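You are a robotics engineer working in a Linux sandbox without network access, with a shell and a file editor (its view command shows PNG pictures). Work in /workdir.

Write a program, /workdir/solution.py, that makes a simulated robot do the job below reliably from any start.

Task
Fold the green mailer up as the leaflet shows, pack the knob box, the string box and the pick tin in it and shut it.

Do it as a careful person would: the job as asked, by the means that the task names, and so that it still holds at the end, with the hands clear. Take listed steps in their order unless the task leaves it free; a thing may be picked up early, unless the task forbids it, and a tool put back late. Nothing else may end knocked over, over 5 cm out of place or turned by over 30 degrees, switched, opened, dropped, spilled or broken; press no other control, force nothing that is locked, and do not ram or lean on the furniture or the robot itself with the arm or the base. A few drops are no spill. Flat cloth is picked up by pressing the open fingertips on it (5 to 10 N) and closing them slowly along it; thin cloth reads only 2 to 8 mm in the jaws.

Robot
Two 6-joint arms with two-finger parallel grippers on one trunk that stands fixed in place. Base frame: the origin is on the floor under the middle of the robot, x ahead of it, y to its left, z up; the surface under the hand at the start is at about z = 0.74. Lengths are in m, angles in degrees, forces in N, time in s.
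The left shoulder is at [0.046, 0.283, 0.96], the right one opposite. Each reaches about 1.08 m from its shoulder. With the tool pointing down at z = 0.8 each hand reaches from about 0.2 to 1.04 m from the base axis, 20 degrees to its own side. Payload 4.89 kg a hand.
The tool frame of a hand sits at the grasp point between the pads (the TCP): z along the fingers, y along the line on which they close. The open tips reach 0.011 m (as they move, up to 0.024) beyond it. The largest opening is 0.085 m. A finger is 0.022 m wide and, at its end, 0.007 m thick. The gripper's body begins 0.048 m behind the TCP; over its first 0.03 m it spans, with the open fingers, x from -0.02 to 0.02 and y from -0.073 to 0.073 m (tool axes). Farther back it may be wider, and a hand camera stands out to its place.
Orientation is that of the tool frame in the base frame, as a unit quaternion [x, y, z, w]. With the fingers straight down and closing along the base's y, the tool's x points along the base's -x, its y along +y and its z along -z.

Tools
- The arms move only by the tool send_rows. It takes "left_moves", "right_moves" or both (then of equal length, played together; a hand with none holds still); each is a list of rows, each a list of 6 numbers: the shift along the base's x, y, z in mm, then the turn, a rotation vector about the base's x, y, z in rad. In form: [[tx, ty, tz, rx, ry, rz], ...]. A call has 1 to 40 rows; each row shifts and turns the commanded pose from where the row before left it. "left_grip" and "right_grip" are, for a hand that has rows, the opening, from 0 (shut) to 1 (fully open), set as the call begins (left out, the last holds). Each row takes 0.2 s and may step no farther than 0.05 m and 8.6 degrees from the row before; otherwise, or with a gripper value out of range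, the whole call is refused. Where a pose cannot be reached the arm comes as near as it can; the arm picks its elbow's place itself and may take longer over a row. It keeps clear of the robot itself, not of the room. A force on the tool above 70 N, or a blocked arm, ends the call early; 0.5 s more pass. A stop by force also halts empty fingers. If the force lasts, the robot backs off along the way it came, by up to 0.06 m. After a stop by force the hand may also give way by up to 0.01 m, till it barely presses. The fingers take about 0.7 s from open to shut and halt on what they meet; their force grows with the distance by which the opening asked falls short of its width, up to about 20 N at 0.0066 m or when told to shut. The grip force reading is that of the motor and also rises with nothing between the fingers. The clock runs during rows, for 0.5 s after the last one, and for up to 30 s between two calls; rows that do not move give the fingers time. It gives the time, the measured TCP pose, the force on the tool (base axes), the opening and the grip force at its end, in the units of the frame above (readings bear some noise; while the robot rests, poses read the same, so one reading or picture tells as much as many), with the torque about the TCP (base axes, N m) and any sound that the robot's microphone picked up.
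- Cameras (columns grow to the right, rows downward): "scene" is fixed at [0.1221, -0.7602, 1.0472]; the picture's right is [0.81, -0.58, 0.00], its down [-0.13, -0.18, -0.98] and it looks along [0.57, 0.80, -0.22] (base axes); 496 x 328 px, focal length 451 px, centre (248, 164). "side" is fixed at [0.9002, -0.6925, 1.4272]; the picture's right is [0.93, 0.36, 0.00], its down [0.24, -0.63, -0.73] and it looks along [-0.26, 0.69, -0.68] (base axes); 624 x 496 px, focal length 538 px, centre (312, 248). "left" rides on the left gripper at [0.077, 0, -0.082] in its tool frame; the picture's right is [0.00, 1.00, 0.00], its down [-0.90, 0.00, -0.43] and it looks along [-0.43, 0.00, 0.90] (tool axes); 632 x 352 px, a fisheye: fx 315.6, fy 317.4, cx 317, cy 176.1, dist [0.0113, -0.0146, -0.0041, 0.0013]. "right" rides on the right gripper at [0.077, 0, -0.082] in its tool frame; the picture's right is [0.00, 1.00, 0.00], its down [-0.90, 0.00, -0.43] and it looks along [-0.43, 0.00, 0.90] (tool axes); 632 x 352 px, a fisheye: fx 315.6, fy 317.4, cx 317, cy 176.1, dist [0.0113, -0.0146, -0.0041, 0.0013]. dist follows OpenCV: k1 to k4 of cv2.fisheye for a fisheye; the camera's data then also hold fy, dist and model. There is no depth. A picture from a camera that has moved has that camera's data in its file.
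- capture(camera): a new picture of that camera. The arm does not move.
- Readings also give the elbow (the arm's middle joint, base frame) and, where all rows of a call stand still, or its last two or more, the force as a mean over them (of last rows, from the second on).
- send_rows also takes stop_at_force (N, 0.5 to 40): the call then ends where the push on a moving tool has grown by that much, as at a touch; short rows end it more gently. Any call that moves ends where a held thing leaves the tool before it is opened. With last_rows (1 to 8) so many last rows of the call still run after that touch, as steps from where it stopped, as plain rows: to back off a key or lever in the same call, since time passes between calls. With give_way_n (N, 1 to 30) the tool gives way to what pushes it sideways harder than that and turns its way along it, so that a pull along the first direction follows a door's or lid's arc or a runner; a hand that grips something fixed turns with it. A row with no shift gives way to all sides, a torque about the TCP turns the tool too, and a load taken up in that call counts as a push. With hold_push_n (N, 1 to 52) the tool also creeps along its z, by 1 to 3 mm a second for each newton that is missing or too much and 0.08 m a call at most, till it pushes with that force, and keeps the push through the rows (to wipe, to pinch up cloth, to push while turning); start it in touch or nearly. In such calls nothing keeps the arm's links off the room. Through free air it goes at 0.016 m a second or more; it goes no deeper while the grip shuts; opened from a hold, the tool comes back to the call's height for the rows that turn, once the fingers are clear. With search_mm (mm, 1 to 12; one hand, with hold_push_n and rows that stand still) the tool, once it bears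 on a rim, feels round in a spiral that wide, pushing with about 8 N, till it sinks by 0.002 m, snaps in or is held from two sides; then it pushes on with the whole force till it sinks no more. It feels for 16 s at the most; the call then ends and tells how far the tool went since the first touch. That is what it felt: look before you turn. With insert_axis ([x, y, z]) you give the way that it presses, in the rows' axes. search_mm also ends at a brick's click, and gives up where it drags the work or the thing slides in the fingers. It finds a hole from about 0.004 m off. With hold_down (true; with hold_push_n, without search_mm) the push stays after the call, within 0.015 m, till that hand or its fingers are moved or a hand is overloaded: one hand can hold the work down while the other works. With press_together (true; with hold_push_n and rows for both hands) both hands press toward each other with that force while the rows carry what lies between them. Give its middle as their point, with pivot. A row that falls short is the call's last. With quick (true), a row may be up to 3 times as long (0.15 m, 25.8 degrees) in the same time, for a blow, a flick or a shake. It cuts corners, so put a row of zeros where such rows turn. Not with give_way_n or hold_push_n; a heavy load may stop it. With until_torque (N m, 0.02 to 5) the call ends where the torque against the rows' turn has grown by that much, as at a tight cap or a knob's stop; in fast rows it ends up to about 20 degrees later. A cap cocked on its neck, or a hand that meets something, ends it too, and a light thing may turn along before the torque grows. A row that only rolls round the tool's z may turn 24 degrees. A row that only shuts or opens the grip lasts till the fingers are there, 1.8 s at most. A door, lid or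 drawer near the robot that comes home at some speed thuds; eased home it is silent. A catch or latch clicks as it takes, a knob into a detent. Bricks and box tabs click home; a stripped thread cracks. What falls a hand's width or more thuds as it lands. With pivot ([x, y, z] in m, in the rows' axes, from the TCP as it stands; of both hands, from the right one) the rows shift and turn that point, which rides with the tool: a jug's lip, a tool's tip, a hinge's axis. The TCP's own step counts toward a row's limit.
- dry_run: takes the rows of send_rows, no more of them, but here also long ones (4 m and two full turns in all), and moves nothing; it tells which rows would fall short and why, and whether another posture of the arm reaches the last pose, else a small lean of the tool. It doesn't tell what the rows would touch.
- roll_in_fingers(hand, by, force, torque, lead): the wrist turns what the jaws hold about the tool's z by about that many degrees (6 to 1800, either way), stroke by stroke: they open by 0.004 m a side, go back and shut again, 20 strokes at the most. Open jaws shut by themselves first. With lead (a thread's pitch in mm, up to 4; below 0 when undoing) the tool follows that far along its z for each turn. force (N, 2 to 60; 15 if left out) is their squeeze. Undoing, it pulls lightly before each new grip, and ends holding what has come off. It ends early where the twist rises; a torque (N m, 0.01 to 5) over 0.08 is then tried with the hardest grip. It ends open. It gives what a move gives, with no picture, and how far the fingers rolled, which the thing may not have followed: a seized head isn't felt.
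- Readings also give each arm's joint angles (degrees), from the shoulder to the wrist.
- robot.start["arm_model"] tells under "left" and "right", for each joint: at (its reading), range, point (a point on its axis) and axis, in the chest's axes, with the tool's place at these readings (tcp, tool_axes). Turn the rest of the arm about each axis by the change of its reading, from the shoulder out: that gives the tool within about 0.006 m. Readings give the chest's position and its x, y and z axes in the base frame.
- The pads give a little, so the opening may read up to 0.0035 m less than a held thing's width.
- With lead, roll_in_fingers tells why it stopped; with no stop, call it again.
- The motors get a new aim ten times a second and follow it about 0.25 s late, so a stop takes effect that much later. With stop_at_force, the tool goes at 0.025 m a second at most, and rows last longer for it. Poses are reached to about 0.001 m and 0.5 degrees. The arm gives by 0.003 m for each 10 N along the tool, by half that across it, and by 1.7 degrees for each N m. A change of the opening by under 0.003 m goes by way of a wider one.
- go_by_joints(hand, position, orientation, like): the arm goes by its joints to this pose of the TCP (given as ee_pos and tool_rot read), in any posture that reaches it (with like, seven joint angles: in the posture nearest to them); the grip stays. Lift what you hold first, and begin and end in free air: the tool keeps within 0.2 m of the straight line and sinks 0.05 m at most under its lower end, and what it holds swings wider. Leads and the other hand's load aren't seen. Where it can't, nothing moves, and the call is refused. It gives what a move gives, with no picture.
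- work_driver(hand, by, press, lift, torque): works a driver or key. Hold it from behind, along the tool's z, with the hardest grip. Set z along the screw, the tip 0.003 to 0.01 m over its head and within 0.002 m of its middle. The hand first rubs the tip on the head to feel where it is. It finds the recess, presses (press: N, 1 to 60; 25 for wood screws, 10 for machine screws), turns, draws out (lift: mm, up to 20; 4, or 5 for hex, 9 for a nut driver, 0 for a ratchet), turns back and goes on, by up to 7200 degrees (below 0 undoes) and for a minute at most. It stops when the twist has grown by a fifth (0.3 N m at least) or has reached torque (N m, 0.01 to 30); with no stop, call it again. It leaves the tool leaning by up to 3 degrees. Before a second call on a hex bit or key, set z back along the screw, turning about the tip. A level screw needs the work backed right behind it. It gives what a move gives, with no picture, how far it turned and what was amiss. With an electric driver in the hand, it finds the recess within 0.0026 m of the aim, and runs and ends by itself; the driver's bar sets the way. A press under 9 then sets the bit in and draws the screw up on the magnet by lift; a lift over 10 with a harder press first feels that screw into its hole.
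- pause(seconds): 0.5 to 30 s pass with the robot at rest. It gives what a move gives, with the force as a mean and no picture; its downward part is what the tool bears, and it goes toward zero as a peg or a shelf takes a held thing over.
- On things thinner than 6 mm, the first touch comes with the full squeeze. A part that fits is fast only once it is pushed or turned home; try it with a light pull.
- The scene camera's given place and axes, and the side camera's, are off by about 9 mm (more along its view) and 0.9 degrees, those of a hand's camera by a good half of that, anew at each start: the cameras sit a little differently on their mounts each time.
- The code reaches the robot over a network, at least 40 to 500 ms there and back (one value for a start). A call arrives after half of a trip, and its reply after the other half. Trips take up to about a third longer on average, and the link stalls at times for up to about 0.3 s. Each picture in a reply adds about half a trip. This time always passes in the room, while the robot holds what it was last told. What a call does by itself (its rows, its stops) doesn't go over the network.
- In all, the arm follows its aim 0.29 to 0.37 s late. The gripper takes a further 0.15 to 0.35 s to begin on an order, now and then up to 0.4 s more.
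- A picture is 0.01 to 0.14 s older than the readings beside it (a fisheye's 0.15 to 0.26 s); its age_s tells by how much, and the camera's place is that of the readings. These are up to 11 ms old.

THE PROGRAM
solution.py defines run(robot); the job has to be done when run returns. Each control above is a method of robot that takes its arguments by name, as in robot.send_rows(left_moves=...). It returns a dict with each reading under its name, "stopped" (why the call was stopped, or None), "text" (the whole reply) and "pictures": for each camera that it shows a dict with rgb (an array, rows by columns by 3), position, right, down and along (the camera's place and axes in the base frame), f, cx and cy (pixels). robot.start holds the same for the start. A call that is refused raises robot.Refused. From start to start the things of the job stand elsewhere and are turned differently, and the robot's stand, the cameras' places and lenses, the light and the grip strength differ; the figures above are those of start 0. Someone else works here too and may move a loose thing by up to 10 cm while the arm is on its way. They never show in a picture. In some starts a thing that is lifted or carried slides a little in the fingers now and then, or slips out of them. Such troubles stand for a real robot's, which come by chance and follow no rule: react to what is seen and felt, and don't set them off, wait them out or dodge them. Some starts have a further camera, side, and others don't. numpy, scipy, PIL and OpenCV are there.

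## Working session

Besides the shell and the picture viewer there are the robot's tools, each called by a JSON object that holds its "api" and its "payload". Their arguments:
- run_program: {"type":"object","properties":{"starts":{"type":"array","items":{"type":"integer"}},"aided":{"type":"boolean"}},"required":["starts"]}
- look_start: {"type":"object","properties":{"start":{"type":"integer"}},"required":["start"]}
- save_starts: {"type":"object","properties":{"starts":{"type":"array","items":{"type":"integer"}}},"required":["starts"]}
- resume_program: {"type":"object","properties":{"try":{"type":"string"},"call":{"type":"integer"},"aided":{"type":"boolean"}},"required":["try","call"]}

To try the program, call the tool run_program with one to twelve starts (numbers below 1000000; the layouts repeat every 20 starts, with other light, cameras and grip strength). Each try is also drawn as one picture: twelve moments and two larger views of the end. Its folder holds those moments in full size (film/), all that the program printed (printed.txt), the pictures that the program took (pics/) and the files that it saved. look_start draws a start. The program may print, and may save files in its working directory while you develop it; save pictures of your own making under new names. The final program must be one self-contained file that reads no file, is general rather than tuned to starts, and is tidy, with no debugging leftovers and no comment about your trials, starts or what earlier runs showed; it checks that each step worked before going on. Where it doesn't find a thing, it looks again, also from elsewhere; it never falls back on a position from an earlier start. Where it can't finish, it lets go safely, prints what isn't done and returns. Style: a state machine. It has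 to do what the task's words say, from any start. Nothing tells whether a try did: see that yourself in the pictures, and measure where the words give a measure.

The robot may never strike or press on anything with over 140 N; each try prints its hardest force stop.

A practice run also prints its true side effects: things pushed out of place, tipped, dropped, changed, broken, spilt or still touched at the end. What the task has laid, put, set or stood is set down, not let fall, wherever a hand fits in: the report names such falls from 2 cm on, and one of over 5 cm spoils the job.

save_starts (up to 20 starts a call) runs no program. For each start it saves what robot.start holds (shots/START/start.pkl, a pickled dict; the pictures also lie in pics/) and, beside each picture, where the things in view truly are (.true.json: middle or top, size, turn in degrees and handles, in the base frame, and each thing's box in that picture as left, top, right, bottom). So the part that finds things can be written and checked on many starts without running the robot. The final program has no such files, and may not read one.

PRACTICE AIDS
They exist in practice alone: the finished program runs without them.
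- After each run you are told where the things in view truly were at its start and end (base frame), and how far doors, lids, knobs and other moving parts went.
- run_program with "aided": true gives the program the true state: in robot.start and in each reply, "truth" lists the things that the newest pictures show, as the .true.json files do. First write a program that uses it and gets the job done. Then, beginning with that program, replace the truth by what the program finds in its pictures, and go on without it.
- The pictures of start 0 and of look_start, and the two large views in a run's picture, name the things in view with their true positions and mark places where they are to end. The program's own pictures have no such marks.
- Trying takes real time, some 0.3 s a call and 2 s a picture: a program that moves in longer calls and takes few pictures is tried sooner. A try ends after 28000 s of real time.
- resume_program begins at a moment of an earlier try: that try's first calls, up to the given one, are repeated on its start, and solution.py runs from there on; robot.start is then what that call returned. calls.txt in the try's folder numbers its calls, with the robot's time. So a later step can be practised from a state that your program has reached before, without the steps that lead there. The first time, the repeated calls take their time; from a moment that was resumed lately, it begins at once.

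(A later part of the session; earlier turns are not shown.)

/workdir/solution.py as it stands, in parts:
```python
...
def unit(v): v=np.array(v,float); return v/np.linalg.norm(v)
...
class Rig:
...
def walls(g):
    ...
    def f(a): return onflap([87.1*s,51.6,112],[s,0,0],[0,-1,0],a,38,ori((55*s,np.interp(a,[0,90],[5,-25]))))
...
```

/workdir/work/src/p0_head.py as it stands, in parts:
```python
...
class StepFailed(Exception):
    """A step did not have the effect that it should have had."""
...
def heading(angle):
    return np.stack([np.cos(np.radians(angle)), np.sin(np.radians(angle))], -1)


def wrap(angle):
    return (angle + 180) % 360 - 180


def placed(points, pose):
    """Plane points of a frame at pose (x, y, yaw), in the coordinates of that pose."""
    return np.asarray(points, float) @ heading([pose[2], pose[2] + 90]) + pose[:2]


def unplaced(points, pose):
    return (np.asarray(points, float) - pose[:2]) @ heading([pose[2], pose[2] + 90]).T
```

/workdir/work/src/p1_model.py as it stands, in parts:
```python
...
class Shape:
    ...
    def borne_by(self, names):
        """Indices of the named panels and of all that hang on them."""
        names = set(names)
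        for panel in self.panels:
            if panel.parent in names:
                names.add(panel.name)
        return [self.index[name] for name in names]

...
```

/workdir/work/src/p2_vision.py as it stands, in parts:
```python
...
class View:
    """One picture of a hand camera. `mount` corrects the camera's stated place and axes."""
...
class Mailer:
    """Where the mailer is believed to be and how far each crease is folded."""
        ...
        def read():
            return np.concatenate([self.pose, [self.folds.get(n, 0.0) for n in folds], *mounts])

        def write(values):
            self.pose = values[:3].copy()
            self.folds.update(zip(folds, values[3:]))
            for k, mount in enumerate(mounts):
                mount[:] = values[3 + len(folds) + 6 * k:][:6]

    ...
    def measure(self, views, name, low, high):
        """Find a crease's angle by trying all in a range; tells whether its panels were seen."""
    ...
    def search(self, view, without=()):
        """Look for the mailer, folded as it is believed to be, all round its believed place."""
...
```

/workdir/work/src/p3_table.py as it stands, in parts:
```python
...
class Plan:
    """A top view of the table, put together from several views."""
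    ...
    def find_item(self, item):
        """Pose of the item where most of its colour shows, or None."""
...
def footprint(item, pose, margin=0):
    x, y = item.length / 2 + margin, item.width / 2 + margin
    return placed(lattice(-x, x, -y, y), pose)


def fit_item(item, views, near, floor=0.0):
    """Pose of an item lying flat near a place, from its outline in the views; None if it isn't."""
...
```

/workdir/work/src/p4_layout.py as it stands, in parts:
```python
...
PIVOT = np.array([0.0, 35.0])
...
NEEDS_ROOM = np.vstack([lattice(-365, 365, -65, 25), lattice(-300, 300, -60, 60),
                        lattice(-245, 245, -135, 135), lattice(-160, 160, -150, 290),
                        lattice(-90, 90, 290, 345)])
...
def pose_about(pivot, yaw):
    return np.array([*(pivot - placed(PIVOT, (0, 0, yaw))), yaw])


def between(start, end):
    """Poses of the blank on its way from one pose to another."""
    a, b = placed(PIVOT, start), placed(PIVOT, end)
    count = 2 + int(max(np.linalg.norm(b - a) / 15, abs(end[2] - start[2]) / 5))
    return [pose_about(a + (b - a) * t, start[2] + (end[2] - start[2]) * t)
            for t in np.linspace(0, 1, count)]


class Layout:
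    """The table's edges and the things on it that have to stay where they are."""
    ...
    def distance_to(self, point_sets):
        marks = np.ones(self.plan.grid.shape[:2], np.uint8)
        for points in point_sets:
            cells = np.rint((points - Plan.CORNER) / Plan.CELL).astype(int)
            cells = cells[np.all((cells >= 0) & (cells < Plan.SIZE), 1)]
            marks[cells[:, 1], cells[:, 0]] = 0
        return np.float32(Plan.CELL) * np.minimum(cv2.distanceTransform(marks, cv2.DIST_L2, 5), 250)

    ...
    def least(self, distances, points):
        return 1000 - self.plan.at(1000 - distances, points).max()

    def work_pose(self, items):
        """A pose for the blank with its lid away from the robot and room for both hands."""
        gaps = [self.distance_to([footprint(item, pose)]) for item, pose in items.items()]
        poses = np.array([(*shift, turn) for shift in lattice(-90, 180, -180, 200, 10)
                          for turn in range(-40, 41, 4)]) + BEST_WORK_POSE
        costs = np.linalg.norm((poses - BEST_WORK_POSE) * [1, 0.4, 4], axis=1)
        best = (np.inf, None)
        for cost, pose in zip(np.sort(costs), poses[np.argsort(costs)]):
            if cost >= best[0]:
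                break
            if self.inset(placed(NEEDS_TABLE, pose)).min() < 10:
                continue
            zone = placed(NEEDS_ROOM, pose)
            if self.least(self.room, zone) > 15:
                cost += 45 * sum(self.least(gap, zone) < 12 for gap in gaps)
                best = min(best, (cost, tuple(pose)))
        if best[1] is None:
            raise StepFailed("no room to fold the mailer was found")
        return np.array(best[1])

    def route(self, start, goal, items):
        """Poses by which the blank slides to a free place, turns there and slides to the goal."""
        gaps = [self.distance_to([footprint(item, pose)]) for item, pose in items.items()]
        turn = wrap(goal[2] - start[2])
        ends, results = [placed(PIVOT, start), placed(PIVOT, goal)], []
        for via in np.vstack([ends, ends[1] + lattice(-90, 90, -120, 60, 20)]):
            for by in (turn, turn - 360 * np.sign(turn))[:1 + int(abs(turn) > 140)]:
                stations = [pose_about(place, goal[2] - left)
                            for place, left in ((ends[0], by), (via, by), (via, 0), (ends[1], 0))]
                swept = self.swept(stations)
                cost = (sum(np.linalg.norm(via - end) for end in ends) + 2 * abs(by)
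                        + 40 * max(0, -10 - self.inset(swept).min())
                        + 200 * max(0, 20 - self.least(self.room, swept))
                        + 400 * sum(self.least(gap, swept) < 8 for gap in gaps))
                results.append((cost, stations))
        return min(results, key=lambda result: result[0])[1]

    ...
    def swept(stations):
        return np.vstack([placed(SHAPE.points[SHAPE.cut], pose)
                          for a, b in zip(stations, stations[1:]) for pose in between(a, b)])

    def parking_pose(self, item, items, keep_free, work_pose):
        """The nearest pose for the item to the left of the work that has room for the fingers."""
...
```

View /workdir/work/a.png

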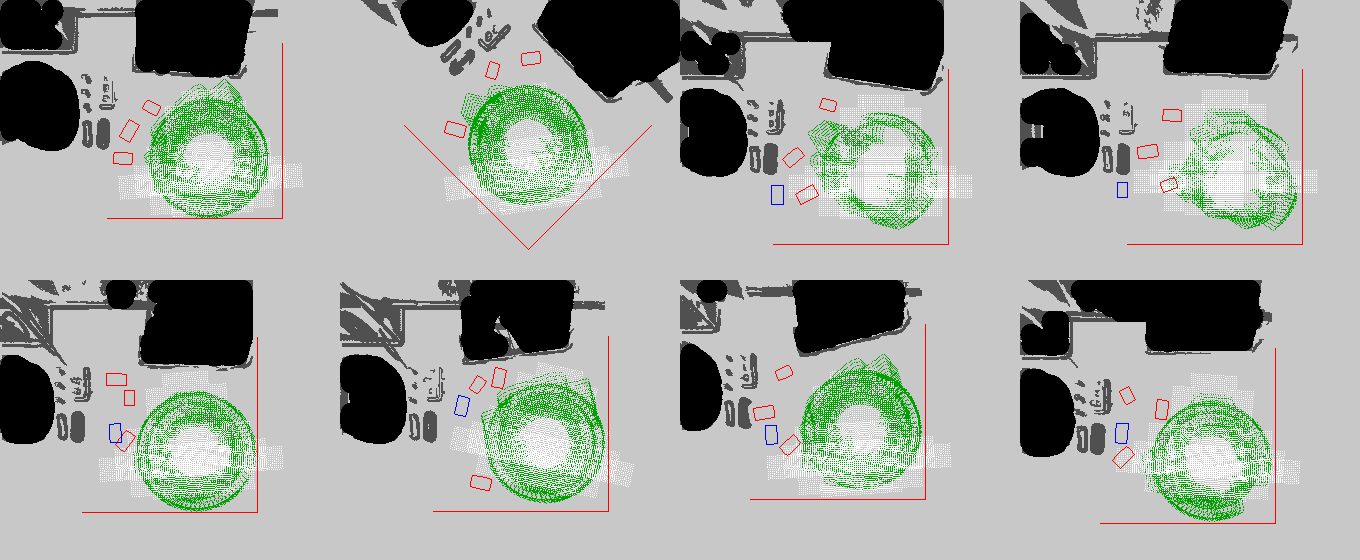

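```bash
cd /workdir/work; python - <<'E'
s=open('src/p4_layout.py').read()
s=s.replace("[1, 0.4, 4]","[1, 0.4, 7]")
s=s.replace("+ 400 * sum(self.least(gap, swept) < 8 for gap in gaps))","+ 400 * sum(self.in_the_way(gap, swept, start) for gap in gaps))")
s=s.replace('''    def work_pose(self, items):''','''    def in_the_way(self, gap, points, blank):
        """Whether the points come close to a thing, and closer than the blank already lies."""
        return self.least(gap, points) < min(9, self.least(gap, placed(SHAPE.points, blank)) - 1)

    def work_pose(self, items):''')
open('src/p4_layout.py','w').write(s)
E
cat > src/p5_arms.py <<'E'


# ---------------------------------------------------------------- moving the hands

def stance(lean=(0, 0), camera=(0, -1)):
    """Fingers down with the camera on that side, the hand leaning toward x and y by `lean`."""
    x, z = unit([*camera, 0]), np.array([0, 0, -1.0])
    upright = Rotation.from_matrix(np.array([x, np.cross(z, x), z]).T)
    return Rotation.from_rotvec(np.radians([-lean[1], lean[0], 0])) * upright


def blend(a, b, part):
    return Rotation.from_rotvec((b * a.inv()).as_rotvec() * min(part, 1)) * a


def tip_extent(rotation, direction, thickness=14):
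    """How far the fingertips stand out from their middle in that direction."""
    return abs(rotation.inv().apply(direction)) @ [11, thickness / 2, 0]


class Arms:
    """Moves the fingertips along paths that are given in the frame that `frame()` tells."""

    def __init__(self, robot, frame):
        self.robot, self.frame, self.reading = robot, frame, robot.start
        self.sent = {hand: self.tcp(hand) for hand in HANDS}
        self.offset = {}
        for hand in HANDS:
            self.use_tip(hand, 85)

    def use_tip(self, hand, opening=0, aside=0):
        """Steer by the point level with the tips at that opening, `aside` along the jaws' line."""
        self.offset[hand] = np.array([0, aside, np.sqrt(57.5 ** 2 - (opening / 2 - 5.7) ** 2) - 33.2])

    def tcp(self, hand):
        return (np.array(self.reading[hand + "_ee_pos"]) * 1000 - TABLE_TOP,
                Rotation.from_quat(self.reading[hand + "_tool_rot"]))

    def axes(self):
        x, y, yaw = self.frame()
        return np.array([x, y, 0]), Rotation.from_euler("z", yaw, degrees=True)

    def local(self, hand, pose):
        origin, turn = self.axes()
        return turn.inv().apply(pose[0] + pose[1].apply(self.offset[hand]) - origin), turn.inv() * pose[1]

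    def tip(self, hand):
        return self.local(hand, self.tcp(hand))[0]

    def aim(self, hand):
        return self.local(hand, self.sent[hand])

    def force(self, hand):
        force = self.reading.get(hand + "_mean force", self.reading[hand + "_force"])
        return self.axes()[1].inv().apply(force)

    def opening(self, hand):
        return self.reading[hand + "_gripper_width"] * 1000

    def resync(self, hand):
        """Count further moves from where the hand is, rather than from where it was sent."""
        self.sent[hand] = self.tcp(hand)

    def poses(self, paths, step, turn):
        """TCP poses, one for each row, along paths of points or (point, rotation) pairs."""
        origin, axes = self.axes()
        now, poses = {hand: self.aim(hand) for hand in paths}, {hand: [] for hand in paths}
        for i in range(max(map(len, paths.values()))):
            goals, count = {}, 1
            for hand, path in paths.items():
                goal = path[min(i, len(path) - 1)]
                point, rotation = goal if len(goal) == 2 else (goal, now[hand][1])
                goals[hand] = np.array(point, float), rotation
                count = max(count, np.ceil(np.linalg.norm(point - now[hand][0]) / step - 1e-6),
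                            np.ceil(np.degrees((rotation * now[hand][1].inv()).magnitude()) / turn))
            for hand, (point, rotation) in now.items():
                for part in np.arange(1, count + 1) / count:
                    tool = axes * blend(rotation, goals[hand][1], part)
                    tip = origin + axes.apply(point + (goals[hand][0] - point) * part)
                    poses[hand].append((tip - tool.apply(self.offset[hand]), tool))
            now = goals
        return poses

    def move(self, paths, step=30, turn=7, rest=2, grip=None, touch=None, carrying=False):
        """Run the hands' paths together; tells whether they ran to the end.

        They end early at a touch of that many N, or where a carried thing leaves the fingers.
        """
        options = {} if touch is None else {"stop_at_force": touch}
        if grip is not None:
            options.update({hand + "_grip": min(1.0, grip / 85) for hand in paths})
        poses = {hand: row + row[-1:] * rest for hand, row in self.poses(paths, step, turn).items()}
        for first in range(0, len(next(iter(poses.values()))), 40):
            batch = {hand: row[first:first + 40] for hand, row in poses.items()}
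            if self.send(batch, options):
                continue
            lost = "left the tool" in self.reading["text"]
            reason = self.reading["stopped"]
            self.renew_holds(paths)
            if (carrying and lost) or touch is not None:
                return False
            if not lost:
                raise StepFailed(f"a move was stopped ({reason})")
            done = first + np.argmin(sum(np.linalg.norm([p - self.sent[hand][0] for p, _ in row], axis=1)
                                         for hand, row in batch.items()))
            return self.move({hand: [self.local(hand, pose) for pose in row[done:]]
                              for hand, row in poses.items()}, step + 1, turn + 1, 1, grip)
        for hand in paths:
            if np.linalg.norm(self.tip(hand) - self.aim(hand)[0]) > 15 + np.linalg.norm(self.force(hand)):
                self.resync(hand)
                raise StepFailed(f"the {hand} hand did not get where it was sent")
        return True

    def send(self, poses, options):
        rows = {hand + "_moves": [[*map(float, b[0] - a[0]), *map(float, (b[1] * a[1].inv()).as_rotvec())]
                                  for a, b in zip([self.sent[hand]] + row, row)]
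                for hand, row in poses.items()}
        try:
            self.reading = self.robot.send_rows(**rows, **options)
        except self.robot.Refused as refusal:
            raise StepFailed(f"a move was refused ({refusal})") from refusal
        self.sent.update({hand: row[-1] for hand, row in poses.items()})
        return not self.reading["stopped"]

    def renew_holds(self, stopped_hands):
        """A stop takes the push off both hands: send the one that stood still back to its aim."""
        still = {hand: [self.aim(hand)] for hand in HANDS if hand not in stopped_hands
                 and np.linalg.norm(self.tip(hand) - self.aim(hand)[0]) > 3}
        for hand in HANDS:
            self.resync(hand)
        if still:
            self.send(self.poses(still, 30, 7), {})

    def go(self, hand, *path, **how):
        return self.move({hand: path}, **how)

    def shift(self, hand, by, **how):
        return self.go(hand, self.aim(hand)[0] + by, **how)

    def set_grip(self, hand, opening):
        self.shift(hand, (0, 0, 0), rest=5, grip=opening)

    def settle(self, hand, point, rotation, **how):
        self.resync(hand)
        return self.go(hand, (point, rotation), **how)

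    def hop(self, hand, point, rotation, height, **how):
        """Rise to that height, cross over and come down on the point."""
        upright = self.aim(hand)[1]
        self.resync(hand)
        x, y, z = self.tip(hand)
        self.go(hand, ((x, y, max(z, height)), upright), ((*point[:2], height), rotation), point, **how)

    def press(self, wanted, stride=3, tolerance=2, rounds=4):
        """Step until the forces on the hands are as wanted (nan: any); tells whether they are."""
        for left in range(rounds, -1, -1):
            errors = {hand: np.nan_to_num(self.force(hand) - force) for hand, force in wanted.items()}
            if max(abs(error).max() for error in errors.values()) < tolerance:
                return True
            if left:
                self.move({hand: [self.aim(hand)[0] + np.clip(error * [0.25, 0.25, 0.3], -stride, stride)]
                           for hand, error in errors.items()}, rest=3)
        return False
E
cat > src/p6_job.py <<'E'


# ---------------------------------------------------------------- the job

ANY = np.nan
RIGHT, LEFT = 1, -1
HAND_ON = {RIGHT: "right", LEFT: "left"}
SIDE_OF = {"right": RIGHT, "left": LEFT}
FORWARD = (-1, 0)
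Hold = namedtuple("Hold", "way spot rotation opening force")


def floor_hold(x, y, lean, pull):
    """The left fingertips on the open blank, drawing it against the other hand's push."""
    return Hold([((x, y, 70), stance(lean))], (x, y, CARD), stance(lean), 0, (0, pull, 38))


def flap_hold(side):
    """Open fingers on the flat side wall."""
    rotation = stance((28 * side, 0), (side, 0))
    return Hold([((205 * side, -10, 70), rotation), ((155 * side, 0, 35), rotation)],
                (150 * side, 0, CARD), rotation, 85, (0, 0, 36))


def inside_hold(side):
    """Fingertips on the floor between the standing walls."""
    x, entry, rotation = 33 * side, stance((8 * side, -26)), stance((8 * side, -18))
    return Hold([((160 * side, -35, 95), entry), ((x, -30, 90), entry), ((x, -14, 66), entry)],
                (x, -8, CARD), rotation, 0, (4 * side, 0, 35))


def pinch_hold(side):
    """The finished side wall between the fingers."""
    rotation = stance((0, -18))
    return Hold([((190 * side, -50, 100), rotation), ((95 * side, -38, 80), rotation)],
                (95 * side, -26, 40), rotation, 34, (0, 0, 20))


def rim_hold(side):
    """Open fingers on top of the finished side wall, out of the lid's way."""
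    rotation = stance((22 * side, 0), (side, 0))
    return Hold([((190 * side, -20, 110), rotation), ((103 * side, -3, 85), rotation)],
                (103 * side, -3, 61), rotation, 70, (0, 0, 28))


def on_flap(hinge, flat, upward, angle, radius, rotation, thickness=14):
    """Waypoint with the fingertips on the back of a flap that is folded by that angle."""
    cos, sin = heading(angle)
    along = np.multiply(flat, cos) + np.multiply(upward, sin)
    normal = np.multiply(upward, cos) - np.multiply(flat, sin)
    return hinge + along * radius - normal * (CARD / 2 + tip_extent(rotation, normal, thickness)), rotation


def standby(side):
    """From here a hand is clear of the mailer at every stage and sees its own half of it."""
    return (190 * side, -30, 125), stance((15 * side, -12))


def require(condition, complaint):
    if not condition:
        raise StepFailed(complaint)


class Workplace:
    """What is known about the table, and the ways to look at, hold and carry the things on it."""

    def __init__(self, robot):
        self.robot = robot
        self.mailer = self.layout = self.route = None
        self.in_place = False
        self.arms = Arms(robot, self.frame)
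        self.mounts = {hand: np.zeros(6) for hand in HANDS}
        self.items, self.holds = {}, {}

    def frame(self):
        return self.mailer.pose if self.in_place else np.zeros(3)

    def capture(self, hand):
        return View(self.robot.capture(camera=hand)["pictures"][hand], hand, self.mounts[hand])

    def views_from(self, *places):
        views = []
        for place in places:
            self.arms.move({hand: [pose] for hand, pose in place.items()}, step=40)
            views += [self.capture(hand) for hand in place]
        return views

    def inspect(self, side, ranges=None):
        """Go to standby and bring the belief up to date; `ranges` bounds the creases in doubt."""
        hand, mailer, ranges = HAND_ON[side], self.mailer, ranges or {}
        self.release(hand)
        doubtful, views = SHAPE.borne_by(ranges), []
        for place in (standby(side), ((230 * side, -50, 220), stance((20 * side, -5)))):
            if np.linalg.norm(self.arms.tip(hand) - place[0]) > 12 or self.arms.opening(hand) > 2:
                self.arms.use_tip(hand)
                self.arms.settle(hand, *place, grip=0)
            views.append(self.capture(hand))
            if mailer.fit(views, without=doubtful) < 0.5:
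                mailer.search(views[-1], doubtful)
                mailer.fit(views, without=doubtful)
            seen = [mailer.measure(views, name, *limits) for name, limits in ranges.items()]
            if mailer.fit(views, self.loose_creases()) > 0.55 and all(seen):
                return views
        raise StepFailed("the mailer cannot be made out")

    def loose_creases(self):
        folds = self.mailer.folds
        locked = [(name, side) for side in HAND_ON if folds.get(("inner", side), 0) > 85
                  for name in ("front ear", "back ear", "top", "inner")]
        return [name for name in folds if name not in locked]

    def hold(self, side, hold):
        hand, arms = HAND_ON[side], self.arms
        if hand not in self.holds or self.holds[hand].spot != hold.spot:
            self.release(hand)
            pinch = hold.spot == pinch_hold(side).spot
            arms.use_tip(hand, 9 if pinch else hold.opening)
            arms.resync(hand)
            self.holds[hand] = hold
            arms.go(hand, *hold.way, (np.add(hold.spot, (0, 0, 14)), hold.rotation), grip=hold.opening)
            corner = 0 if pinch else tip_extent(hold.rotation, (0, 0, 1)) - 2.5
            arms.settle(hand, np.add(hold.spot, (0, 0, corner)), hold.rotation)
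            if pinch:
                arms.set_grip(hand, 0)
                require(6 < arms.opening(hand) < 14, "the side wall is not between the fingers")
            else:
                arms.press({hand: (ANY, ANY, 10)}, tolerance=6)
        arms.press({hand: hold.force}, stride=6, tolerance=3, rounds=5)
        require(arms.force(hand)[2] > 0.5 * hold.force[2], "the mailer is not held down")

    def release(self, hand):
        hold, arms = self.holds.pop(hand, None), self.arms
        if hold:
            arms.press({hand: (0, 0, 5)}, stride=12, tolerance=4, rounds=2)
            if arms.opening(hand) < hold.opening - 10:
                arms.set_grip(hand, hold.opening)
            arms.go(hand, arms.aim(hand)[0] + (0, 0, 14), *hold.way[::-1])

    def stand_by(self, side):
        hand = HAND_ON[side]
        self.release(hand)
        self.arms.use_tip(hand)
        self.arms.settle(hand, *standby(side), grip=0)

    def back_off(self):
        """Take the hands up off the work; a holding hand goes last."""
        for hand in sorted(HANDS, key=lambda h: h in self.holds):
            if hand not in self.holds:
                rotation = self.arms.aim(hand)[1]
                self.arms.resync(hand)
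                x, y, z = self.arms.tip(hand)
                self.arms.go(hand, (x, y, z), ((x, y, max(z, 85)), rotation), step=15,
                             grip=self.arms.opening(hand) + 10)
                if self.in_place:
                    self.arms.go(hand, (230 * SIDE_OF[hand], y if y > 30 else min(y, -35), max(z, 100)))
            if self.in_place:
                self.stand_by(SIDE_OF[hand])

    def search_item(self, item):
        """Look for the item over the whole table, from more and more places."""
        self.arms.shift("left", (0, 0, max(0, 260 - self.arms.tip("left")[2])))
        self.in_place, was_in_place, views = False, self.in_place, []
        try:
            for x, y in ((500, 150), (680, 150), (400, 250), (520, -60), (680, -80)):
                views += self.views_from({"left": ((x, y, 330), stance((10, 0), FORWARD))})
                pose = Plan(views).find_item(item)
                if pose is not None:
                    self.items[item] = pose
                    return
        finally:
            self.in_place = was_in_place
        raise StepFailed(f"the {item.name} is not to be seen")

    def item_pose(self, item):
        pose, frame = self.items[item], self.frame()
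        return np.array([*unplaced(pose[:2], frame), pose[2] - frame[2]])

    def grip_side(self, item):
        """The end of the item over which the hand can lean."""
        pose = self.item_pose(item)

        def cost(end):
            hand = pose[:2] + np.outer([60, 100, 140], end)
            by_lid = self.in_place and np.any(np.all(abs(hand - [0, 15]) < [175, 85], 1))
            return (placed(end, (0, 0, self.frame()[2])) @ [1, -0.3] + 5 * by_lid
                    + 5 * (self.layout.least(self.layout.headroom, placed(hand, self.frame())) < 30))

        return min(heading(pose[2] + np.array([0, 180])), key=cost)

    def detour(self, point, rotation, height):
        """Way from beside the mailer to a point, turning the hand where the lid is far off."""
        way = [((-300, -20, height), rotation)] if self.in_place else []
        if self.in_place and point[0] > -260:
            way.append(((-300, point[1], height), rotation))
        return way

    def pick(self, item, lean, margin):
        """Grip the item across its width with the left hand and lift it a little."""
        arms, first = self.arms, True
        arms.use_tip("left", item.width)
        for _ in range(5):
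            end, before = self.grip_side(item), self.items[item]
            rotation, spot = stance(end * lean, end), self.item_pose(item)[:2] + 4 * end
            turned = (rotation * arms.aim("left")[1].inv()).magnitude() > 0.6
            way = self.detour(spot, rotation, 100) if first or turned else []
            if way:
                way = self.detour(arms.tip("left") * [1, not first, 1], arms.aim("left")[1],
                                  max(100, arms.tip("left")[2]))[::-1] + way
            arms.resync("left")
            arms.go("left", *way, ((*spot, 90), rotation), (*spot, 48), grip=item.width + 2 * margin)
            pose, first = Plan([self.capture("left")]).find_item(item), False
            if pose is None:
                self.search_item(item)
                continue
            self.items[item] = pose
            if np.linalg.norm(pose[:2] - before[:2]) < 15 and abs(wrap(2 * (pose[2] - before[2]))) < 24:
                break
        else:
            raise StepFailed(f"the {item.name} is not where it was seen")
        along = heading(self.item_pose(item)[2])
        end = along * np.sign(along @ end)
        rotation, spot = stance(end * lean, end), self.item_pose(item)[:2] + 4 * end
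        arms.settle("left", (*spot, item.height + 12), rotation)
        reached = arms.settle("left", (*spot, grip_height(item)), rotation, step=5, touch=8)
        if reached or arms.tip("left")[2] < grip_height(item) + 3:
            arms.set_grip("left", 0)
        height = arms.tip("left")[2]
        require(abs(arms.opening("left") - item.width) < 3.5, f"the {item.name} was missed")
        self.carry(item, (*spot, height + 38))
        return height

    def carry(self, item, *path, **how):
        arrived = self.arms.go("left", *path, carrying=True, **how)
        require(abs(self.arms.opening("left") - item.width) < 4 and (arrived or "touch" in how),
                f"the {item.name} left the fingers")
        return arrived

    def set_down(self, item, spot, height, rotation):
        """Lower the item till it bears on what is under it, and open the fingers."""
        self.arms.resync("left")
        self.carry(item, ((*spot, height + 7), rotation), (*spot, height - 2), step=3, touch=3)
        self.arms.set_grip("left", item.width + 8)


def grip_height(item):
    return max(7, item.height - 13)
E
cat > src/p7_states.py <<'E'


class Job(Workplace):
    """The states of the job. Each looks first, does what is missing and checks the result."""

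    attempt = 0

    # ------------------------------------------------------------ getting ready

    def survey(self):
        arms, wider = self.arms, 40 * self.attempt
        arms.move({hand: [(*arms.tip(hand)[:2], 380)] for hand in HANDS}, step=40, rest=0, grip=85)
        views = self.views_from(*({"left": ((x + wider, 120 + wider, z), stance(lean, left)),
                                   "right": ((x + wider, y, z), stance(lean, right))}
                                  for x, y, z, lean, left, right in (
                                      (420, -280, 400, (18, 0), FORWARD, FORWARD),
                                      (550, -330, 370, (0, 5), (0, 1), (0, -1)),
                                      (580, -220, 370, (0, 0), FORWARD, FORWARD))))
        plan = self.find_blank(views, self.mounts.values())
        self.items = {item: plan.find_item(item) for item in ITEMS}
        for item in ITEMS:
            require(self.items[item] is not None, f"the {item.name} is not to be seen")
        self.layout = Layout(plan, self.mailer.pose, self.items)
        self.route = self.layout.route(self.mailer.pose, self.layout.work_pose(self.items), self.items)

    def find_blank(self, views, mounts=()):
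        plan = Plan(views)
        self.mailer = Mailer(plan.find_blank()[0])
        self.mailer.fit(views, mounts=mounts)
        require(self.mailer.fit(views, mounts=mounts) > 0.6, "the flat mailer is not to be seen")
        return plan

    def clear_space(self):
        layout, goal = self.layout, self.route[-1]
        needed = np.vstack([layout.swept(self.route), placed(NEEDS_ROOM, goal)])
        self.arms.go("right", ((480, -430, 300), stance(camera=FORWARD)), step=40, rest=0)
        for item in ITEMS:
            gap = layout.distance_to([footprint(item, self.items[item])])
            if layout.in_the_way(gap, needed, self.mailer.pose) or layout.least(gap, placed(NEEDS_ROOM, goal)) < 9:
                pose = layout.parking_pose(item, self.items, needed, goal)
                height = self.pick(item, 0, self.grip_margin())
                rotation = stance(camera=-heading(pose[2]))
                self.carry(item, ((*pose[:2], height + 38), rotation), (*pose[:2], height + 14))
                self.set_down(item, pose[:2], height, rotation)
                self.items[item] = pose
                self.arms.go("left", (*pose[:2], 90))
                require(fit_item(item, [self.capture("left")], pose[:2]) is not None,
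                        f"the {item.name} is not where it was put")

    def grip_margin(self):
        return (8, 8, 4)[self.attempt % 3]

    def place_blank(self):
        """Slide and turn the blank to its work pose, stroke by stroke, under two fingertips."""
        via, goal = placed(PIVOT, self.route[1]), self.route[-1]
        left_to_turn = goal[2] - self.route[0][2]
        for _ in range(7):
            pose = self.look_at_blank()
            left_to_turn += wrap(goal[2] - pose[2] - left_to_turn)
            pose[2] = goal[2] - left_to_turn
            if abs(left_to_turn) < 3 and np.linalg.norm(pose[:2] - goal[:2]) < 9:
                return
            quarter = 90 * np.sign(left_to_turn) * max(0, np.ceil((abs(left_to_turn) - 56) / 90))
            if quarter:
                yaw = goal[2] - quarter + 46 * np.sign(quarter)
                stations = [pose, pose_about(via, pose[2]), pose_about(via, yaw)]
            elif abs(left_to_turn) > 15:
                stations = [pose, pose_about(via, pose[2]), pose_about(via, goal[2]), goal]
            else:
                stations = [pose, goal]
            spots = np.array([(-140, 0), (140, 0)] if quarter % 180 == 0 else [(0, -80), (0, 180)])
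            order = np.argsort(-placed(spots, (0, 0, goal[2] - quarter))[:, 1])
            self.slide_blank(dict(zip(HANDS, spots[order])), stations)
            left_to_turn = goal[2] - stations[-1][2]
            self.route[0] = stations[-1]
        raise StepFailed("the mailer does not follow the fingers")

    def look_at_blank(self):
        x, y = placed(PIVOT, self.mailer.pose)
        self.find_blank(self.views_from({
            hand: ((min(x, 640), y - 170 * side, 230), stance((8, -12 * side), FORWARD))
            for hand, side in SIDE_OF.items()}))
        return self.mailer.pose.copy()

    def slide_blank(self, spots, stations):
        arms = self.arms
        rotations = {hand: stance((-4, -16 * side), FORWARD) for hand, side in SIDE_OF.items()}

        def over(pose, heights):
            return {hand: [((*placed(spots[hand], pose), z), rotations[hand]) for z in heights]
                    for hand in HANDS}

        for heights in ((70, 18), (2,)):
            for hand in HANDS:
                arms.use_tip(hand)
                arms.resync(hand)
            arms.move(over(stations[0], heights), grip=0)
        there = self.mailer.fit([self.capture(hand) for hand in HANDS]) > 0.4
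        if there and np.linalg.norm(self.mailer.pose[:2] - stations[0][:2]) < 15:
            for start, end in zip(stations, stations[1:]):
                require(arms.press({hand: (ANY, ANY, 17) for hand in HANDS}, stride=4, tolerance=5),
                        "the fingers do not bear on the mailer")
                arms.move({hand: [(*placed(spots[hand], pose), arms.aim(hand)[0][2])
                                  for pose in between(start, end)[1:]] for hand in HANDS})
            self.mailer.pose = stations[-1].copy()
        arms.move({hand: [arms.aim(hand)[0] + (0, 0, 40)] for hand in HANDS}, rest=0)

    def calibrate(self):
        """Refine both cameras' mounts and the blank's pose from close views all round it."""
        self.in_place = True
        places = [lambda s: ((150 * s, 20, 200), stance((0, 14))),
                  lambda s: ((170 * s, 70, 190), stance((0, 0), (s, 0.5))), standby]
        views = self.views_from(*({hand: place(side) for hand, side in SIDE_OF.items()} for place in places))
        self.find_blank(views, self.mounts.values())

    # ------------------------------------------------------------ long walls

    def lift_edge(self, side, panel, edge, length, push, angle):
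        """Get a flat flap off the table: push on its cut edge and draw that up along its arc."""
        hand, arms, rotation = HAND_ON[side], self.arms, stance()
        inward = -np.array([*SHAPE.panels[SHAPE.index[panel]].outward, 0.0])
        spot = np.array([*edge, 0]) - inward * (tip_extent(rotation, inward) + 4)
        arms.use_tip(hand)
        arms.hop(hand, spot + (0, 0, 10), rotation, 70, grip=0)
        arms.settle(hand, spot + (0, 0, 0.3), rotation)
        arms.press({hand: (ANY, ANY, 3)}, tolerance=1.5)
        arms.press({hand: np.where(inward, -push * inward, (ANY, ANY, 2))}, 2.5, 1.7, rounds=10)
        start = arms.aim(hand)[0]
        arc = [start + inward * length * (1 - cos) + (0, 0, 0.6 + length * sin)
               for cos, sin in heading(np.linspace(0, angle, 13)[1:])]
        arms.go(hand, *arc, rest=3)
        arms.go(hand, (*(start - 8 * inward)[:2], arc[-1][2]), step=8)

    def crease(self, hand, outward):
        """Press a long wall that is folded inward down till its crease is set."""
        arms = self.arms
        corners = arms.aim(hand)[1].apply([(x, y, 0) for x in (-11, 11) for y in (-7, 7)])
        for _ in range(9):
            tip, force = arms.tip(hand), arms.force(hand)
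            _, y, z = (tip + corners).T
            angle = np.degrees(np.arctan2(z - 3.1, y * outward - 51.6)).max()
            if angle > 160 or force[2] > 34:
                return
            slide = 0.2 * (force[1] - 0.25 * outward * force[2]) - outward * np.clip(tip[1] * outward - 6.6, 0, 2.5)
            arms.shift(hand, (0.2 * force[0], slide, -np.clip(0.7 * (161 - angle), 2.5, 6)), step=3, rest=3)

    def fold_front(self):
        arms, folds, rotation = self.arms, self.mailer.folds, stance((15, 0))
        self.inspect(RIGHT, {"front": (0, 104)})
        self.hold(LEFT, floor_hold(0, 32, (-25, 5), 8))
        if folds["front"] < 14:
            self.inspect(RIGHT)
            self.lift_edge(RIGHT, "front", (28, -112.2), 60.5, 18, 50)
            self.inspect(RIGHT, {"front": (0, 50)})
            require(folds["front"] >= 14, "the front wall did not come off the table")
        self.hold(LEFT, floor_hold(0, 32, (-25, 5), 3))

        def wall(angles, radius):
            return [on_flap((60, -51.6, 1.5), (0, -1, 0), (0, 0, 1), a, radius, rotation) for a in angles]

        under = min(20, self.mailer.point("front", 0, -112)[2] - 4)
        arms.go("right", ((150, -138, 70), rotation), (60, -138, 50), (60, -135, under))
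        arms.go("right", (60, -115, under), (60, -100, 32), (60, -85, 42),
                *wall(np.linspace(80, 137, 9), 50), step=8, rest=3)
        self.crease("right", -1)
        arms.go("right", *wall(np.linspace(140, 75, 8), 46), (60, -110, 60), (170, -100, 90), rest=0)
        folds.update({"front": 90, ("front ear", RIGHT): -38, ("front ear", LEFT): -38})
        self.inspect(RIGHT, {"front": (10, 104)})
        require(folds["front"] > 82, "the front wall does not stand")

    def bend_tuck(self):
        """Give the tuck flap its bend; it is then also the handle by which the lid is raised."""
        arms, folds = self.arms, self.mailer.folds
        self.hold(LEFT, floor_hold(-25, 140, (-25, -5), -8))
        self.inspect(RIGHT, {"tuck": (0, 70)})
        if folds["tuck"] < 14:
            arms.go("right", (180, 267, 90), rest=0)
            self.lift_edge(RIGHT, "tuck", (0, 267), 54.5, 17, 50)
            arms.go("right", (180, 267, 90), rest=0)
            self.inspect(RIGHT, {"tuck": (0, 50)})
            require(folds["tuck"] >= 14, "the tuck flap did not come off the table")
        self.hold(LEFT, floor_hold(-25, 140, (-25, -5), -2))
        under = min(17, self.mailer.point("tuck", 0, 267)[2] - 4)
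        arms.go("right", ((180, 280, 90), stance()), (0, 286, 45), rest=0)
        arms.go("right", (0, 284, under), (0, 270, under), (0, 256, 29), (0, 242, 37),
                on_flap((0, 212.3, 1.5), (0, 1, 0), (0, 0, 1), 92, 38, stance()), step=6, rest=3)
        arms.go("right", (0, 240, 38), (0, 255, 38), (0, 275, 38), (180, 267, 90), rest=0)
        self.inspect(RIGHT, {"tuck": (0, 70)})
        require(folds["tuck"] > 36, "the tuck flap did not take its bend")

    def raise_back(self):
        arms, folds = self.arms, self.mailer.folds

        def hook(angles):
            return [(0, 62.6, 1.5) + Rotation.from_euler("x", a, degrees=True).apply([0, 168, 36])
                    for a in angles]

        self.hold(LEFT, floor_hold(-15, -8, (-25, -12), -2))
        self.inspect(RIGHT, {"back": (0, 50)})
        if folds["back"] < 24:
            arms.go("right", ((180, 280, 90), stance()), (0, 280, 38), rest=0)
            arms.go("right", *hook(np.linspace(folds["back"], 80, 17)), step=8, rest=3)
            arms.go("right", *hook(np.linspace(75, 38, 8)))
            arms.shift("right", (0, 45, 15), step=8, rest=0)
            arms.go("right", (200, 220, 150), (210, 30, 140), rest=0)
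            self.inspect(RIGHT, {"back": (0, 50)})
        require(folds["back"] >= 24, "the back wall did not come off the table")

    def fold_back(self):
        arms, folds = self.arms, self.mailer.folds
        first, last = stance((10, 10)), stance((10, 24))

        def wall(angle, radius=138, rotation=first):
            return on_flap((20, 51.6, 1.5), (0, 1, 0), (0, 0, 1), angle, radius, rotation)

        self.hold(LEFT, flap_hold(LEFT))
        self.inspect(RIGHT, {"back": (14, 100)})
        corner = [(20, *((60.6, -20.5) + 161 * heading(a))) for a in np.linspace(22, 80, 9)]
        arms.go("right", (210, 30, 140), ((200, 235, 140), first), (20, 235, 120), *corner,
                *map(wall, np.linspace(88, 143, 9)), rest=3)
        arms.go("right", *[wall(143 - 6 * t, 138 - 88 * t, blend(first, last, 1.5 * t))
                           for t in np.linspace(0, 1, 12)], rest=3)
        self.crease("right", 1)
        arms.go("right", *[wall(137, 138 - 88 * t, blend(first, last, 1.5 * t)) for t in np.linspace(1, 0, 8)],
                *map(wall, np.linspace(130, 80, 8)), (20, 95, 235), (200, 60, 235), rest=0)
        folds.update({"back": 88, "lid": 0, ("back ear", RIGHT): -30, ("back ear", LEFT): -30})
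        self.inspect(RIGHT, {"back": (14, 104), "front": (60, 104)})
        require(folds["back"] > 77, "the back wall does not stand")

    # ------------------------------------------------------------ ears and side walls

    def fold_ears(self, side):
        hand, arms, folds = HAND_ON[side], self.arms, self.mailer.folds

        def back_ear(angle):
            rotation = stance((45 * side, np.interp(angle, [0, 90], [5, -20])))
            return on_flap((95 * side, 51.6, 14), (side, 0, 0), (0, -1, 0), angle, 33, rotation)

        def front_ear(angle):
            rotation = stance(heading(angle)[::-1] * [25 * side, -8])
            return on_flap((95 * side, -51.6, 12), (side, 0, 0), (0, 1, 0), angle, 33, rotation)

        self.inspect(side)
        self.hold(-side, flap_hold(-side))
        for name, ear, approach in (
            ("back ear", back_ear, [((200 * side, 115, 60), back_ear(-60)[1]), (120 * side, 115, 20)]),
            ("front ear", front_ear, [((170 * side, -110, 70), stance()),
                                      ((110 * side, -115, 30), front_ear(-60)[1])]),
        ):
            panel = (name, side)
            self.inspect(side, {panel: (-60, 120)})
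            for bend in (170, 175, 180):
                if folds[panel] > 87:
                    break
                arms.go(hand, *approach, *map(ear, np.linspace(-60, bend, 22)), rest=3)
                arms.go(hand, *map(ear, np.linspace(bend, 60, 8)), (170 * side, -15, 50), rest=0)
                self.inspect(side, {panel: (-60, 120)})
            require(82 < folds[panel] < 108, f"a {name} does not stay folded in")

    def square_walls(self, side):
        """Stand both long walls upright, so that the side wall fits between them."""
        hand, arms, mailer = HAND_ON[side], self.arms, self.mailer
        for extra in (0, 2, 4, None):
            self.inspect(side, {"back": (70, 100), "front": (70, 100)})
            wing = mailer.point("lid", 0, 175)[1]
            if (mailer.folds["front"] > 87.5 and 50 < wing < 57) or extra is None:
                break
            if mailer.folds["front"] <= 87.5:
                arms.go(hand, ((170 * side, -90, 70), stance((25 * side, -10))), (76 * side, -90, 50),
                        (76 * side, -70, 50))
                arms.go(hand, (76 * side, -60.5 + extra, 50), step=2, touch=2.5)
                arms.go(hand, (76 * side, -90, 50), (190 * side, -90, 80), rest=0)
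            if not 50 < wing < 57:
                start, end = (100, 65.5 - extra) if wing > 54 else (20, 40.5 + extra)
                arms.go(hand, ((200 * side, start, 125), stance((55 * side, 0))), (120 * side, start, 125),
                        (120 * side, (start + end) / 2, 125))
                arms.settle(hand, (120 * side, end, 125), stance((55 * side, 0)), step=3, rest=3)
                arms.go(hand, (120 * side, (start + end) / 2, 125), (200 * side, (start + end) / 2, 125), rest=0)
        require(min(mailer.folds["front"], mailer.folds["back"]) > 85, "the long walls do not stay upright")

    def fold_side(self, side):
        hand, arms, folds = HAND_ON[side], self.arms, self.mailer.folds
        outer, top, inner = ((name, side) for name in ("outer", "top", "inner"))

        def leaning(angle):
            return Rotation.from_euler("y", angle * side, degrees=True) * stance((0, -10))

        def about_hinge(angle, radius):
            x, z = (98.3, 1.5) + radius * heading(angle)
            return (x * side, -8, z), leaning(55)

        self.inspect(side)
        self.hold(-side, inside_hold(-side))
        self.square_walls(side)
        if self.mailer.point(inner, 226 * side, 0)[2] < 16:
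            self.lift_edge(side, inner, (225.6 * side, -25), 60, 10, 55)
            self.inspect(side, {inner: (0, 50)})
            require(folds[inner] > 14, "the side wall did not come off the table")
        arms.go(hand, ((250 * side, -8, 40), leaning(55)), (240 * side, -8, 10),
                *[about_hinge(a, np.interp(a, [4, 10, 25, 80], [119, 113, 108, 100]))
                  for a in np.linspace(4, 90, 16)], rest=0)
        arms.go(hand, *map(about_hinge, (70, 45, 25, 12, 14), (105, 115, 115, 95, 58)),
                *[about_hinge(a, 52) for a in np.linspace(18, 78, 10)], (115 * side, -8, 42), rest=0)
        outer_finger = np.sign(leaning(0).apply([0, 1, 0])[0]) * side
        arms.use_tip(hand, 40, 20 * outer_finger)
        arms.go(hand, (130 * side, -8, 28), rest=5, grip=40)
        arms.go(hand, (122 * side, -8, 48), (103 * side, -8, 52), ((101.5 * side, -8, 45), leaning(25)),
                ((101 * side, -8, 22), leaning(0)), step=4, turn=4, rest=3)
        for opening in (28, 18, 0):
            arms.use_tip(hand, max(opening, 9), max(opening, 9.6) / 2 * outer_finger)
            arms.go(hand, (100 * side, -8, 20), step=2, rest=4, grip=opening)
        arms.set_grip(hand, 22)
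        self.press_tab_home(side)
        folds.update({outer: 90, top: 88, inner: 92})
        self.inspect(side, {outer: (30, 96)})
        require(folds[outer] > 84, "the side wall did not lock")

    def press_tab_home(self, side):
        hand, arms = HAND_ON[side], self.arms
        arms.use_tip(hand)
        arms.go(hand, (95 * side, -8, 80), (130 * side, -30, 85), rest=0)
        arms.go(hand, ((130 * side, -30, 85), stance((0, -10), (side, 0))), (93 * side, -15, 80),
                (93 * side, -15, 72), grip=0)
        arms.resync(hand)
        for height in (66, 64, 62, 60):
            arms.go(hand, (93 * side, -15, height), step=2, rest=3)
            if arms.force(hand)[2] > 9:
                break
        arms.go(hand, (93 * side, -15, 80), (160 * side, -35, 100), rest=0)

    # ------------------------------------------------------------ packing

    @staticmethod
    def way_in(x):
        """Past the front wall and under the tuck flap, down into the mailer."""
        steep = stance((0, -30))
        return [((x, -30, 92), steep), ((x, -4, 80), steep), ((x, -2, 50), steep), ((x, 1, 34), stance((0, -22)))]

    def look_inside(self, item):
        """The item's pose in the mailer, or None if it is not seen there."""
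        self.arms.use_tip("left")
        self.arms.go("left", ((self.arms.tip("left")[0], -40, 150), stance((0, -15))),
                     ((0, -22, 150), stance()), grip=0)
        pose = Plan([self.capture("left")]).find_item(item)
        self.arms.go("left", ((0, -35, 140), stance((0, -28))), rest=0)
        if pose is not None:
            self.items[item] = pose
            if np.all(abs(self.item_pose(item)[:2]) < (90, 50)):
                return self.item_pose(item)
        return None

    def pack(self, item, end):
        """Set the item down in the mailer and slide it to that end (0: leave it in the middle)."""
        arms = self.arms
        self.inspect(RIGHT)
        arms.go("right", ((270, -60, 140), stance((15, -12))), rest=0)
        pose = self.look_inside(item) if self.attempt else None
        if pose is None:
            x = 20 * end if end else self.middle_of_gap()
            height = self.pick(item, 22, self.grip_margin())
            point, rotation = arms.aim("left")
            self.carry(item, *self.detour(point, rotation, point[2])[::-1],
                       ((-260, -30, point[2]), stance((0, -22))), (-170, -30, point[2]))
            self.capture("left")
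            self.carry(item, ((-150, -30, 92), stance((0, -30))), *self.way_in(x))
            self.set_down(item, (x, 1), height + CARD, stance((0, -22)))
            arms.go("left", *self.way_in(x)[::-1], rest=0)
            pose = self.look_inside(item)
            require(pose is not None, f"the {item.name} is not in the mailer")
        for _ in range(2):
            span = footprint(item, pose)[:, 0] * end
            if not end or span.max() > 74:
                break
            start, stop = end * (span.min() - 17), end * (78 - np.ptp(span) - 7)
            arms.go("left", *self.way_in(start), (start, 4, 12))
            arms.settle("left", (stop, 4, 12), stance((0, -22)), step=6)
            arms.go("left", (stop - 5 * end, 4, 12), *self.way_in(stop - 5 * end)[::-1], rest=0)
            pose = self.look_inside(item)
            require(pose is not None, f"the {item.name} is not in the mailer")
        arms.go("left", (-170, -40, 130), rest=0)

    def middle_of_gap(self):
        right, left = (footprint(item, self.item_pose(item))[:, 0] for item in (STRING_BOX, PICK_TIN))
        return (right.min() + left.max()) / 2

    # ------------------------------------------------------------ closing

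    def fold_wing(self, side):
        hand, arms, folds, panel = HAND_ON[side], self.arms, self.mailer.folds, ("wing", side)

        def wing(angle):
            rotation = stance((55 * side, np.interp(angle, [0, 90], [5, -25])))
            return on_flap((87.1 * side, 51.6, 112), (side, 0, 0), (0, -1, 0), angle, 38, rotation)

        self.inspect(side)
        self.hold(-side, pinch_hold(-side))
        self.inspect(side, {panel: (-20, 120)})
        for bend in (180, 186, 192):
            if folds[panel] > 88:
                break
            arms.go(hand, ((200 * side, -30, 130), stance((30 * side, 0))), ((200 * side, 95, 125), wing(-25)[1]),
                    (125 * side, 95, 115), *map(wing, np.linspace(-25, bend, 22)), rest=3)
            arms.go(hand, *map(wing, np.linspace(bend, 70, 8)), (170 * side, 0, 120), rest=0)
            self.inspect(side, {panel: (-20, 120)})
        require(85 < folds[panel] < 110, "a wing of the lid does not stay folded in")

    def shut(self):
        """Take the tuck flap between the open fingers, lead it in behind the front wall and press."""
        arms, folds, gap = self.arms, self.mailer.folds, 34

        def leaning(angle):
            return stance((0, -angle), (1, 0))

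        def on_lid(angle, radius):
            return np.array([0, *((50.5, 62.4) + radius * heading(90 + angle))])

        def on_tuck(lid, tuck, lean):
            return on_flap(on_lid(lid, 99.8), (0, 0, 1), (0, -1, 0), lid + tuck, 31, leaning(lean), 7)

        self.inspect(RIGHT)
        self.hold(LEFT, rim_hold(LEFT))
        self.inspect(RIGHT)
        far_finger = np.sign(leaning(0).apply([0, 1, 0])[1])
        arms.use_tip("right", gap, -far_finger * (gap / 2 + 3.5))
        arms.go("right", ((190, 0, 240), leaning(0)), (0, 50, 240), on_tuck(-5, 22, 0), on_tuck(0, 47, 0), grip=gap)
        arms.resync("right")
        arms.go("right", *map(on_tuck, (4, 8, 20, 35, 48, 58, 66), (70, 90, 95, 104, 120, 121, 121),
                              (0, 5, 5, 10, 18, 28, 35)), step=3.5, rest=3)
        arms.use_tip("right", gap, far_finger * gap / 2)
        arms.go("right", (on_lid(69, 72), leaning(15)), (on_lid(73, 84), leaning(0)), on_lid(85, 84), step=3, turn=4)
        arms.resync("right")
        for height in (64, 61, 59.5):
            arms.go("right", (0, -33, height), step=2, rest=3)
            if arms.force("right")[2] > 5:
                break
        arms.go("right", (0, -33, 80), (0, -33, 110), (130, -33, 125), step=15, rest=0)
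        self.stand_by(LEFT)
        folds.update({"lid": 90, "tuck": 90})
        self.inspect(RIGHT, {"lid": (0, 94)})
        require(folds["lid"] > 85, "the lid does not stay shut")


State = namedtuple("State", "goal action tries")
STATES = (
    State("find the mailer and the parts", Job.survey, 3),
    State("make room for the work", Job.clear_space, 6),
    State("turn the mailer to the robot", Job.place_blank, 3),
    State("measure the mailer's place", Job.calibrate, 2),
    State("fold up the front wall", Job.fold_front, 4),
    State("bend the tuck flap", Job.bend_tuck, 4),
    State("raise the back wall", Job.raise_back, 3),
    State("fold up the back wall", Job.fold_back, 3),
    State("fold in the right ears", lambda job: job.fold_ears(RIGHT), 3),
    State("fold in the left ears", lambda job: job.fold_ears(LEFT), 3),
    State("lock the right side wall", lambda job: job.fold_side(RIGHT), 4),
    State("lock the left side wall", lambda job: job.fold_side(LEFT), 4),
    State("pack the string box", lambda job: job.pack(STRING_BOX, RIGHT), 6),
    State("pack the pick tin", lambda job: job.pack(PICK_TIN, LEFT), 6),
    State("pack the knob box", lambda job: job.pack(KNOB_BOX, 0), 6),
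    State("fold in the right wing", lambda job: job.fold_wing(RIGHT), 3),
    State("fold in the left wing", lambda job: job.fold_wing(LEFT), 3),
    State("shut the lid", Job.shut, 3),
)


def work_through(job, index=0):
    """Run the states in turn, each again where it fails; gives the states that are not done."""
    while index < len(STATES) and job.attempt < STATES[index].tries:
        try:
            STATES[index].action(job)
            index, job.attempt = index + 1, 0
        except StepFailed as failure:
            print(f"Could not {STATES[index].goal}: {failure}.")
            job.attempt += 1
            try:
                job.back_off()
            except StepFailed as trouble:
                print(f"Could not take the hands away: {trouble}.")
    return STATES[index:]


def run(robot):
    undone = work_through(Job(robot))
    if undone:
        print("Not done: " + ", ".join(state.goal for state in undone) + ".")
    else:
        print("The mailer is folded, packed and shut.")
E
cat > dbg.py <<'E'


# ======== development wrapper
import pickle,zlib,base64,time,re,traceback,sys
np.set_printoptions(precision=1,suppress=True,linewidth=250)
_L=open('log.txt','w'); _T={}; _N=[0,0.]
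def log(*a): print(*a,file=_L,flush=True)
_NM={'front wall':'front','back wall':'back','lid':'lid','tuck flap':'tuck'}
for _w,_s in (('left',-1),('right',1)):
    for _a,_b in (('lid wing','wing'),('front ear','front ear'),('back ear','back ear'),('outer wall','outer'),('wall top','top'),('inner wall','inner')): _NM[_w+' '+_a]=(_b,_s)
def _sh(k): return {'front':'F','back':'B','lid':'LID','tuck':'TF'}[k] if isinstance(k,str) else 'lr'[k[1]>0]+''.join(w[0] for w in k[0].split()).upper()
def _who(): return '/'.join([f.name+(str(f.lineno) if i==0 else '') for i,f in enumerate([f for f in traceback.extract_stack() if 'solution' in f.filename and f.name not in ('run','work_through','<lambda>','act','send','move','go','send_rows','_who','capture','_insp','shift')])])
class _R:
    def __init__(s,r): s.r=r; s.Refused=r.Refused; s.start=r.start; s.job=None; s.old={}
    def send_rows(s,**k):
        r=s.r.send_rows(**k); _N[0]+=1; _N[1]=r['clock']; a=s.job.arms; a.reading=r
        ex=[l for l in r['text'].split('\n') if not l.startswith(('left','right','chest','clock'))]
        log(_N[0],_who(),*[f"{h[0].upper()}{a.tip(h)} F{a.force(h)} w{a.opening(h):.1f}" if h+'_moves' in k else (f"({h[0]}F{a.force(h)})" if h in s.job.holds else '') for h in HANDS],*[e[:150] for e in ex])
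        return r
    def capture(s,camera):
        r=s.r.capture(camera=camera); _N[0]+=1; ch=[]
        for t in r.get('truth',[]):
            n=t['name']
            if n[13:] in _NM:
                k=_NM[n[13:]]; _T[k]=t['now']
                if abs(t['now']-s.old.get(k,0))>1: s.old[k]=t['now']; ch.append(f"{_sh(k)}={t['now']}")
            elif n in ('green mailer','knob box','string box','pick tin'):
                _T[n]=np.r_[np.array(t['centre'])*1000,t['yaw'],t['tilt']]
                if abs(_T[n]-s.old.get(n,0)).max()>1.5: s.old[n]=_T[n]; ch.append(f"{n}{np.r_[unplaced(_T[n][:2],s.job.frame()),_T[n][2],wrap(t['yaw']-s.job.frame()[2]),t['tilt']]}")
        log(_N[0],'PIC',camera,*ch); return r
_fit=Mailer.fit; _S=[]
def _f(s,*a,**k): r=_fit(s,*a,**k); _S.append(round(float(r),2)); return r
Mailer.fit=_f; _oi=Workplace.inspect
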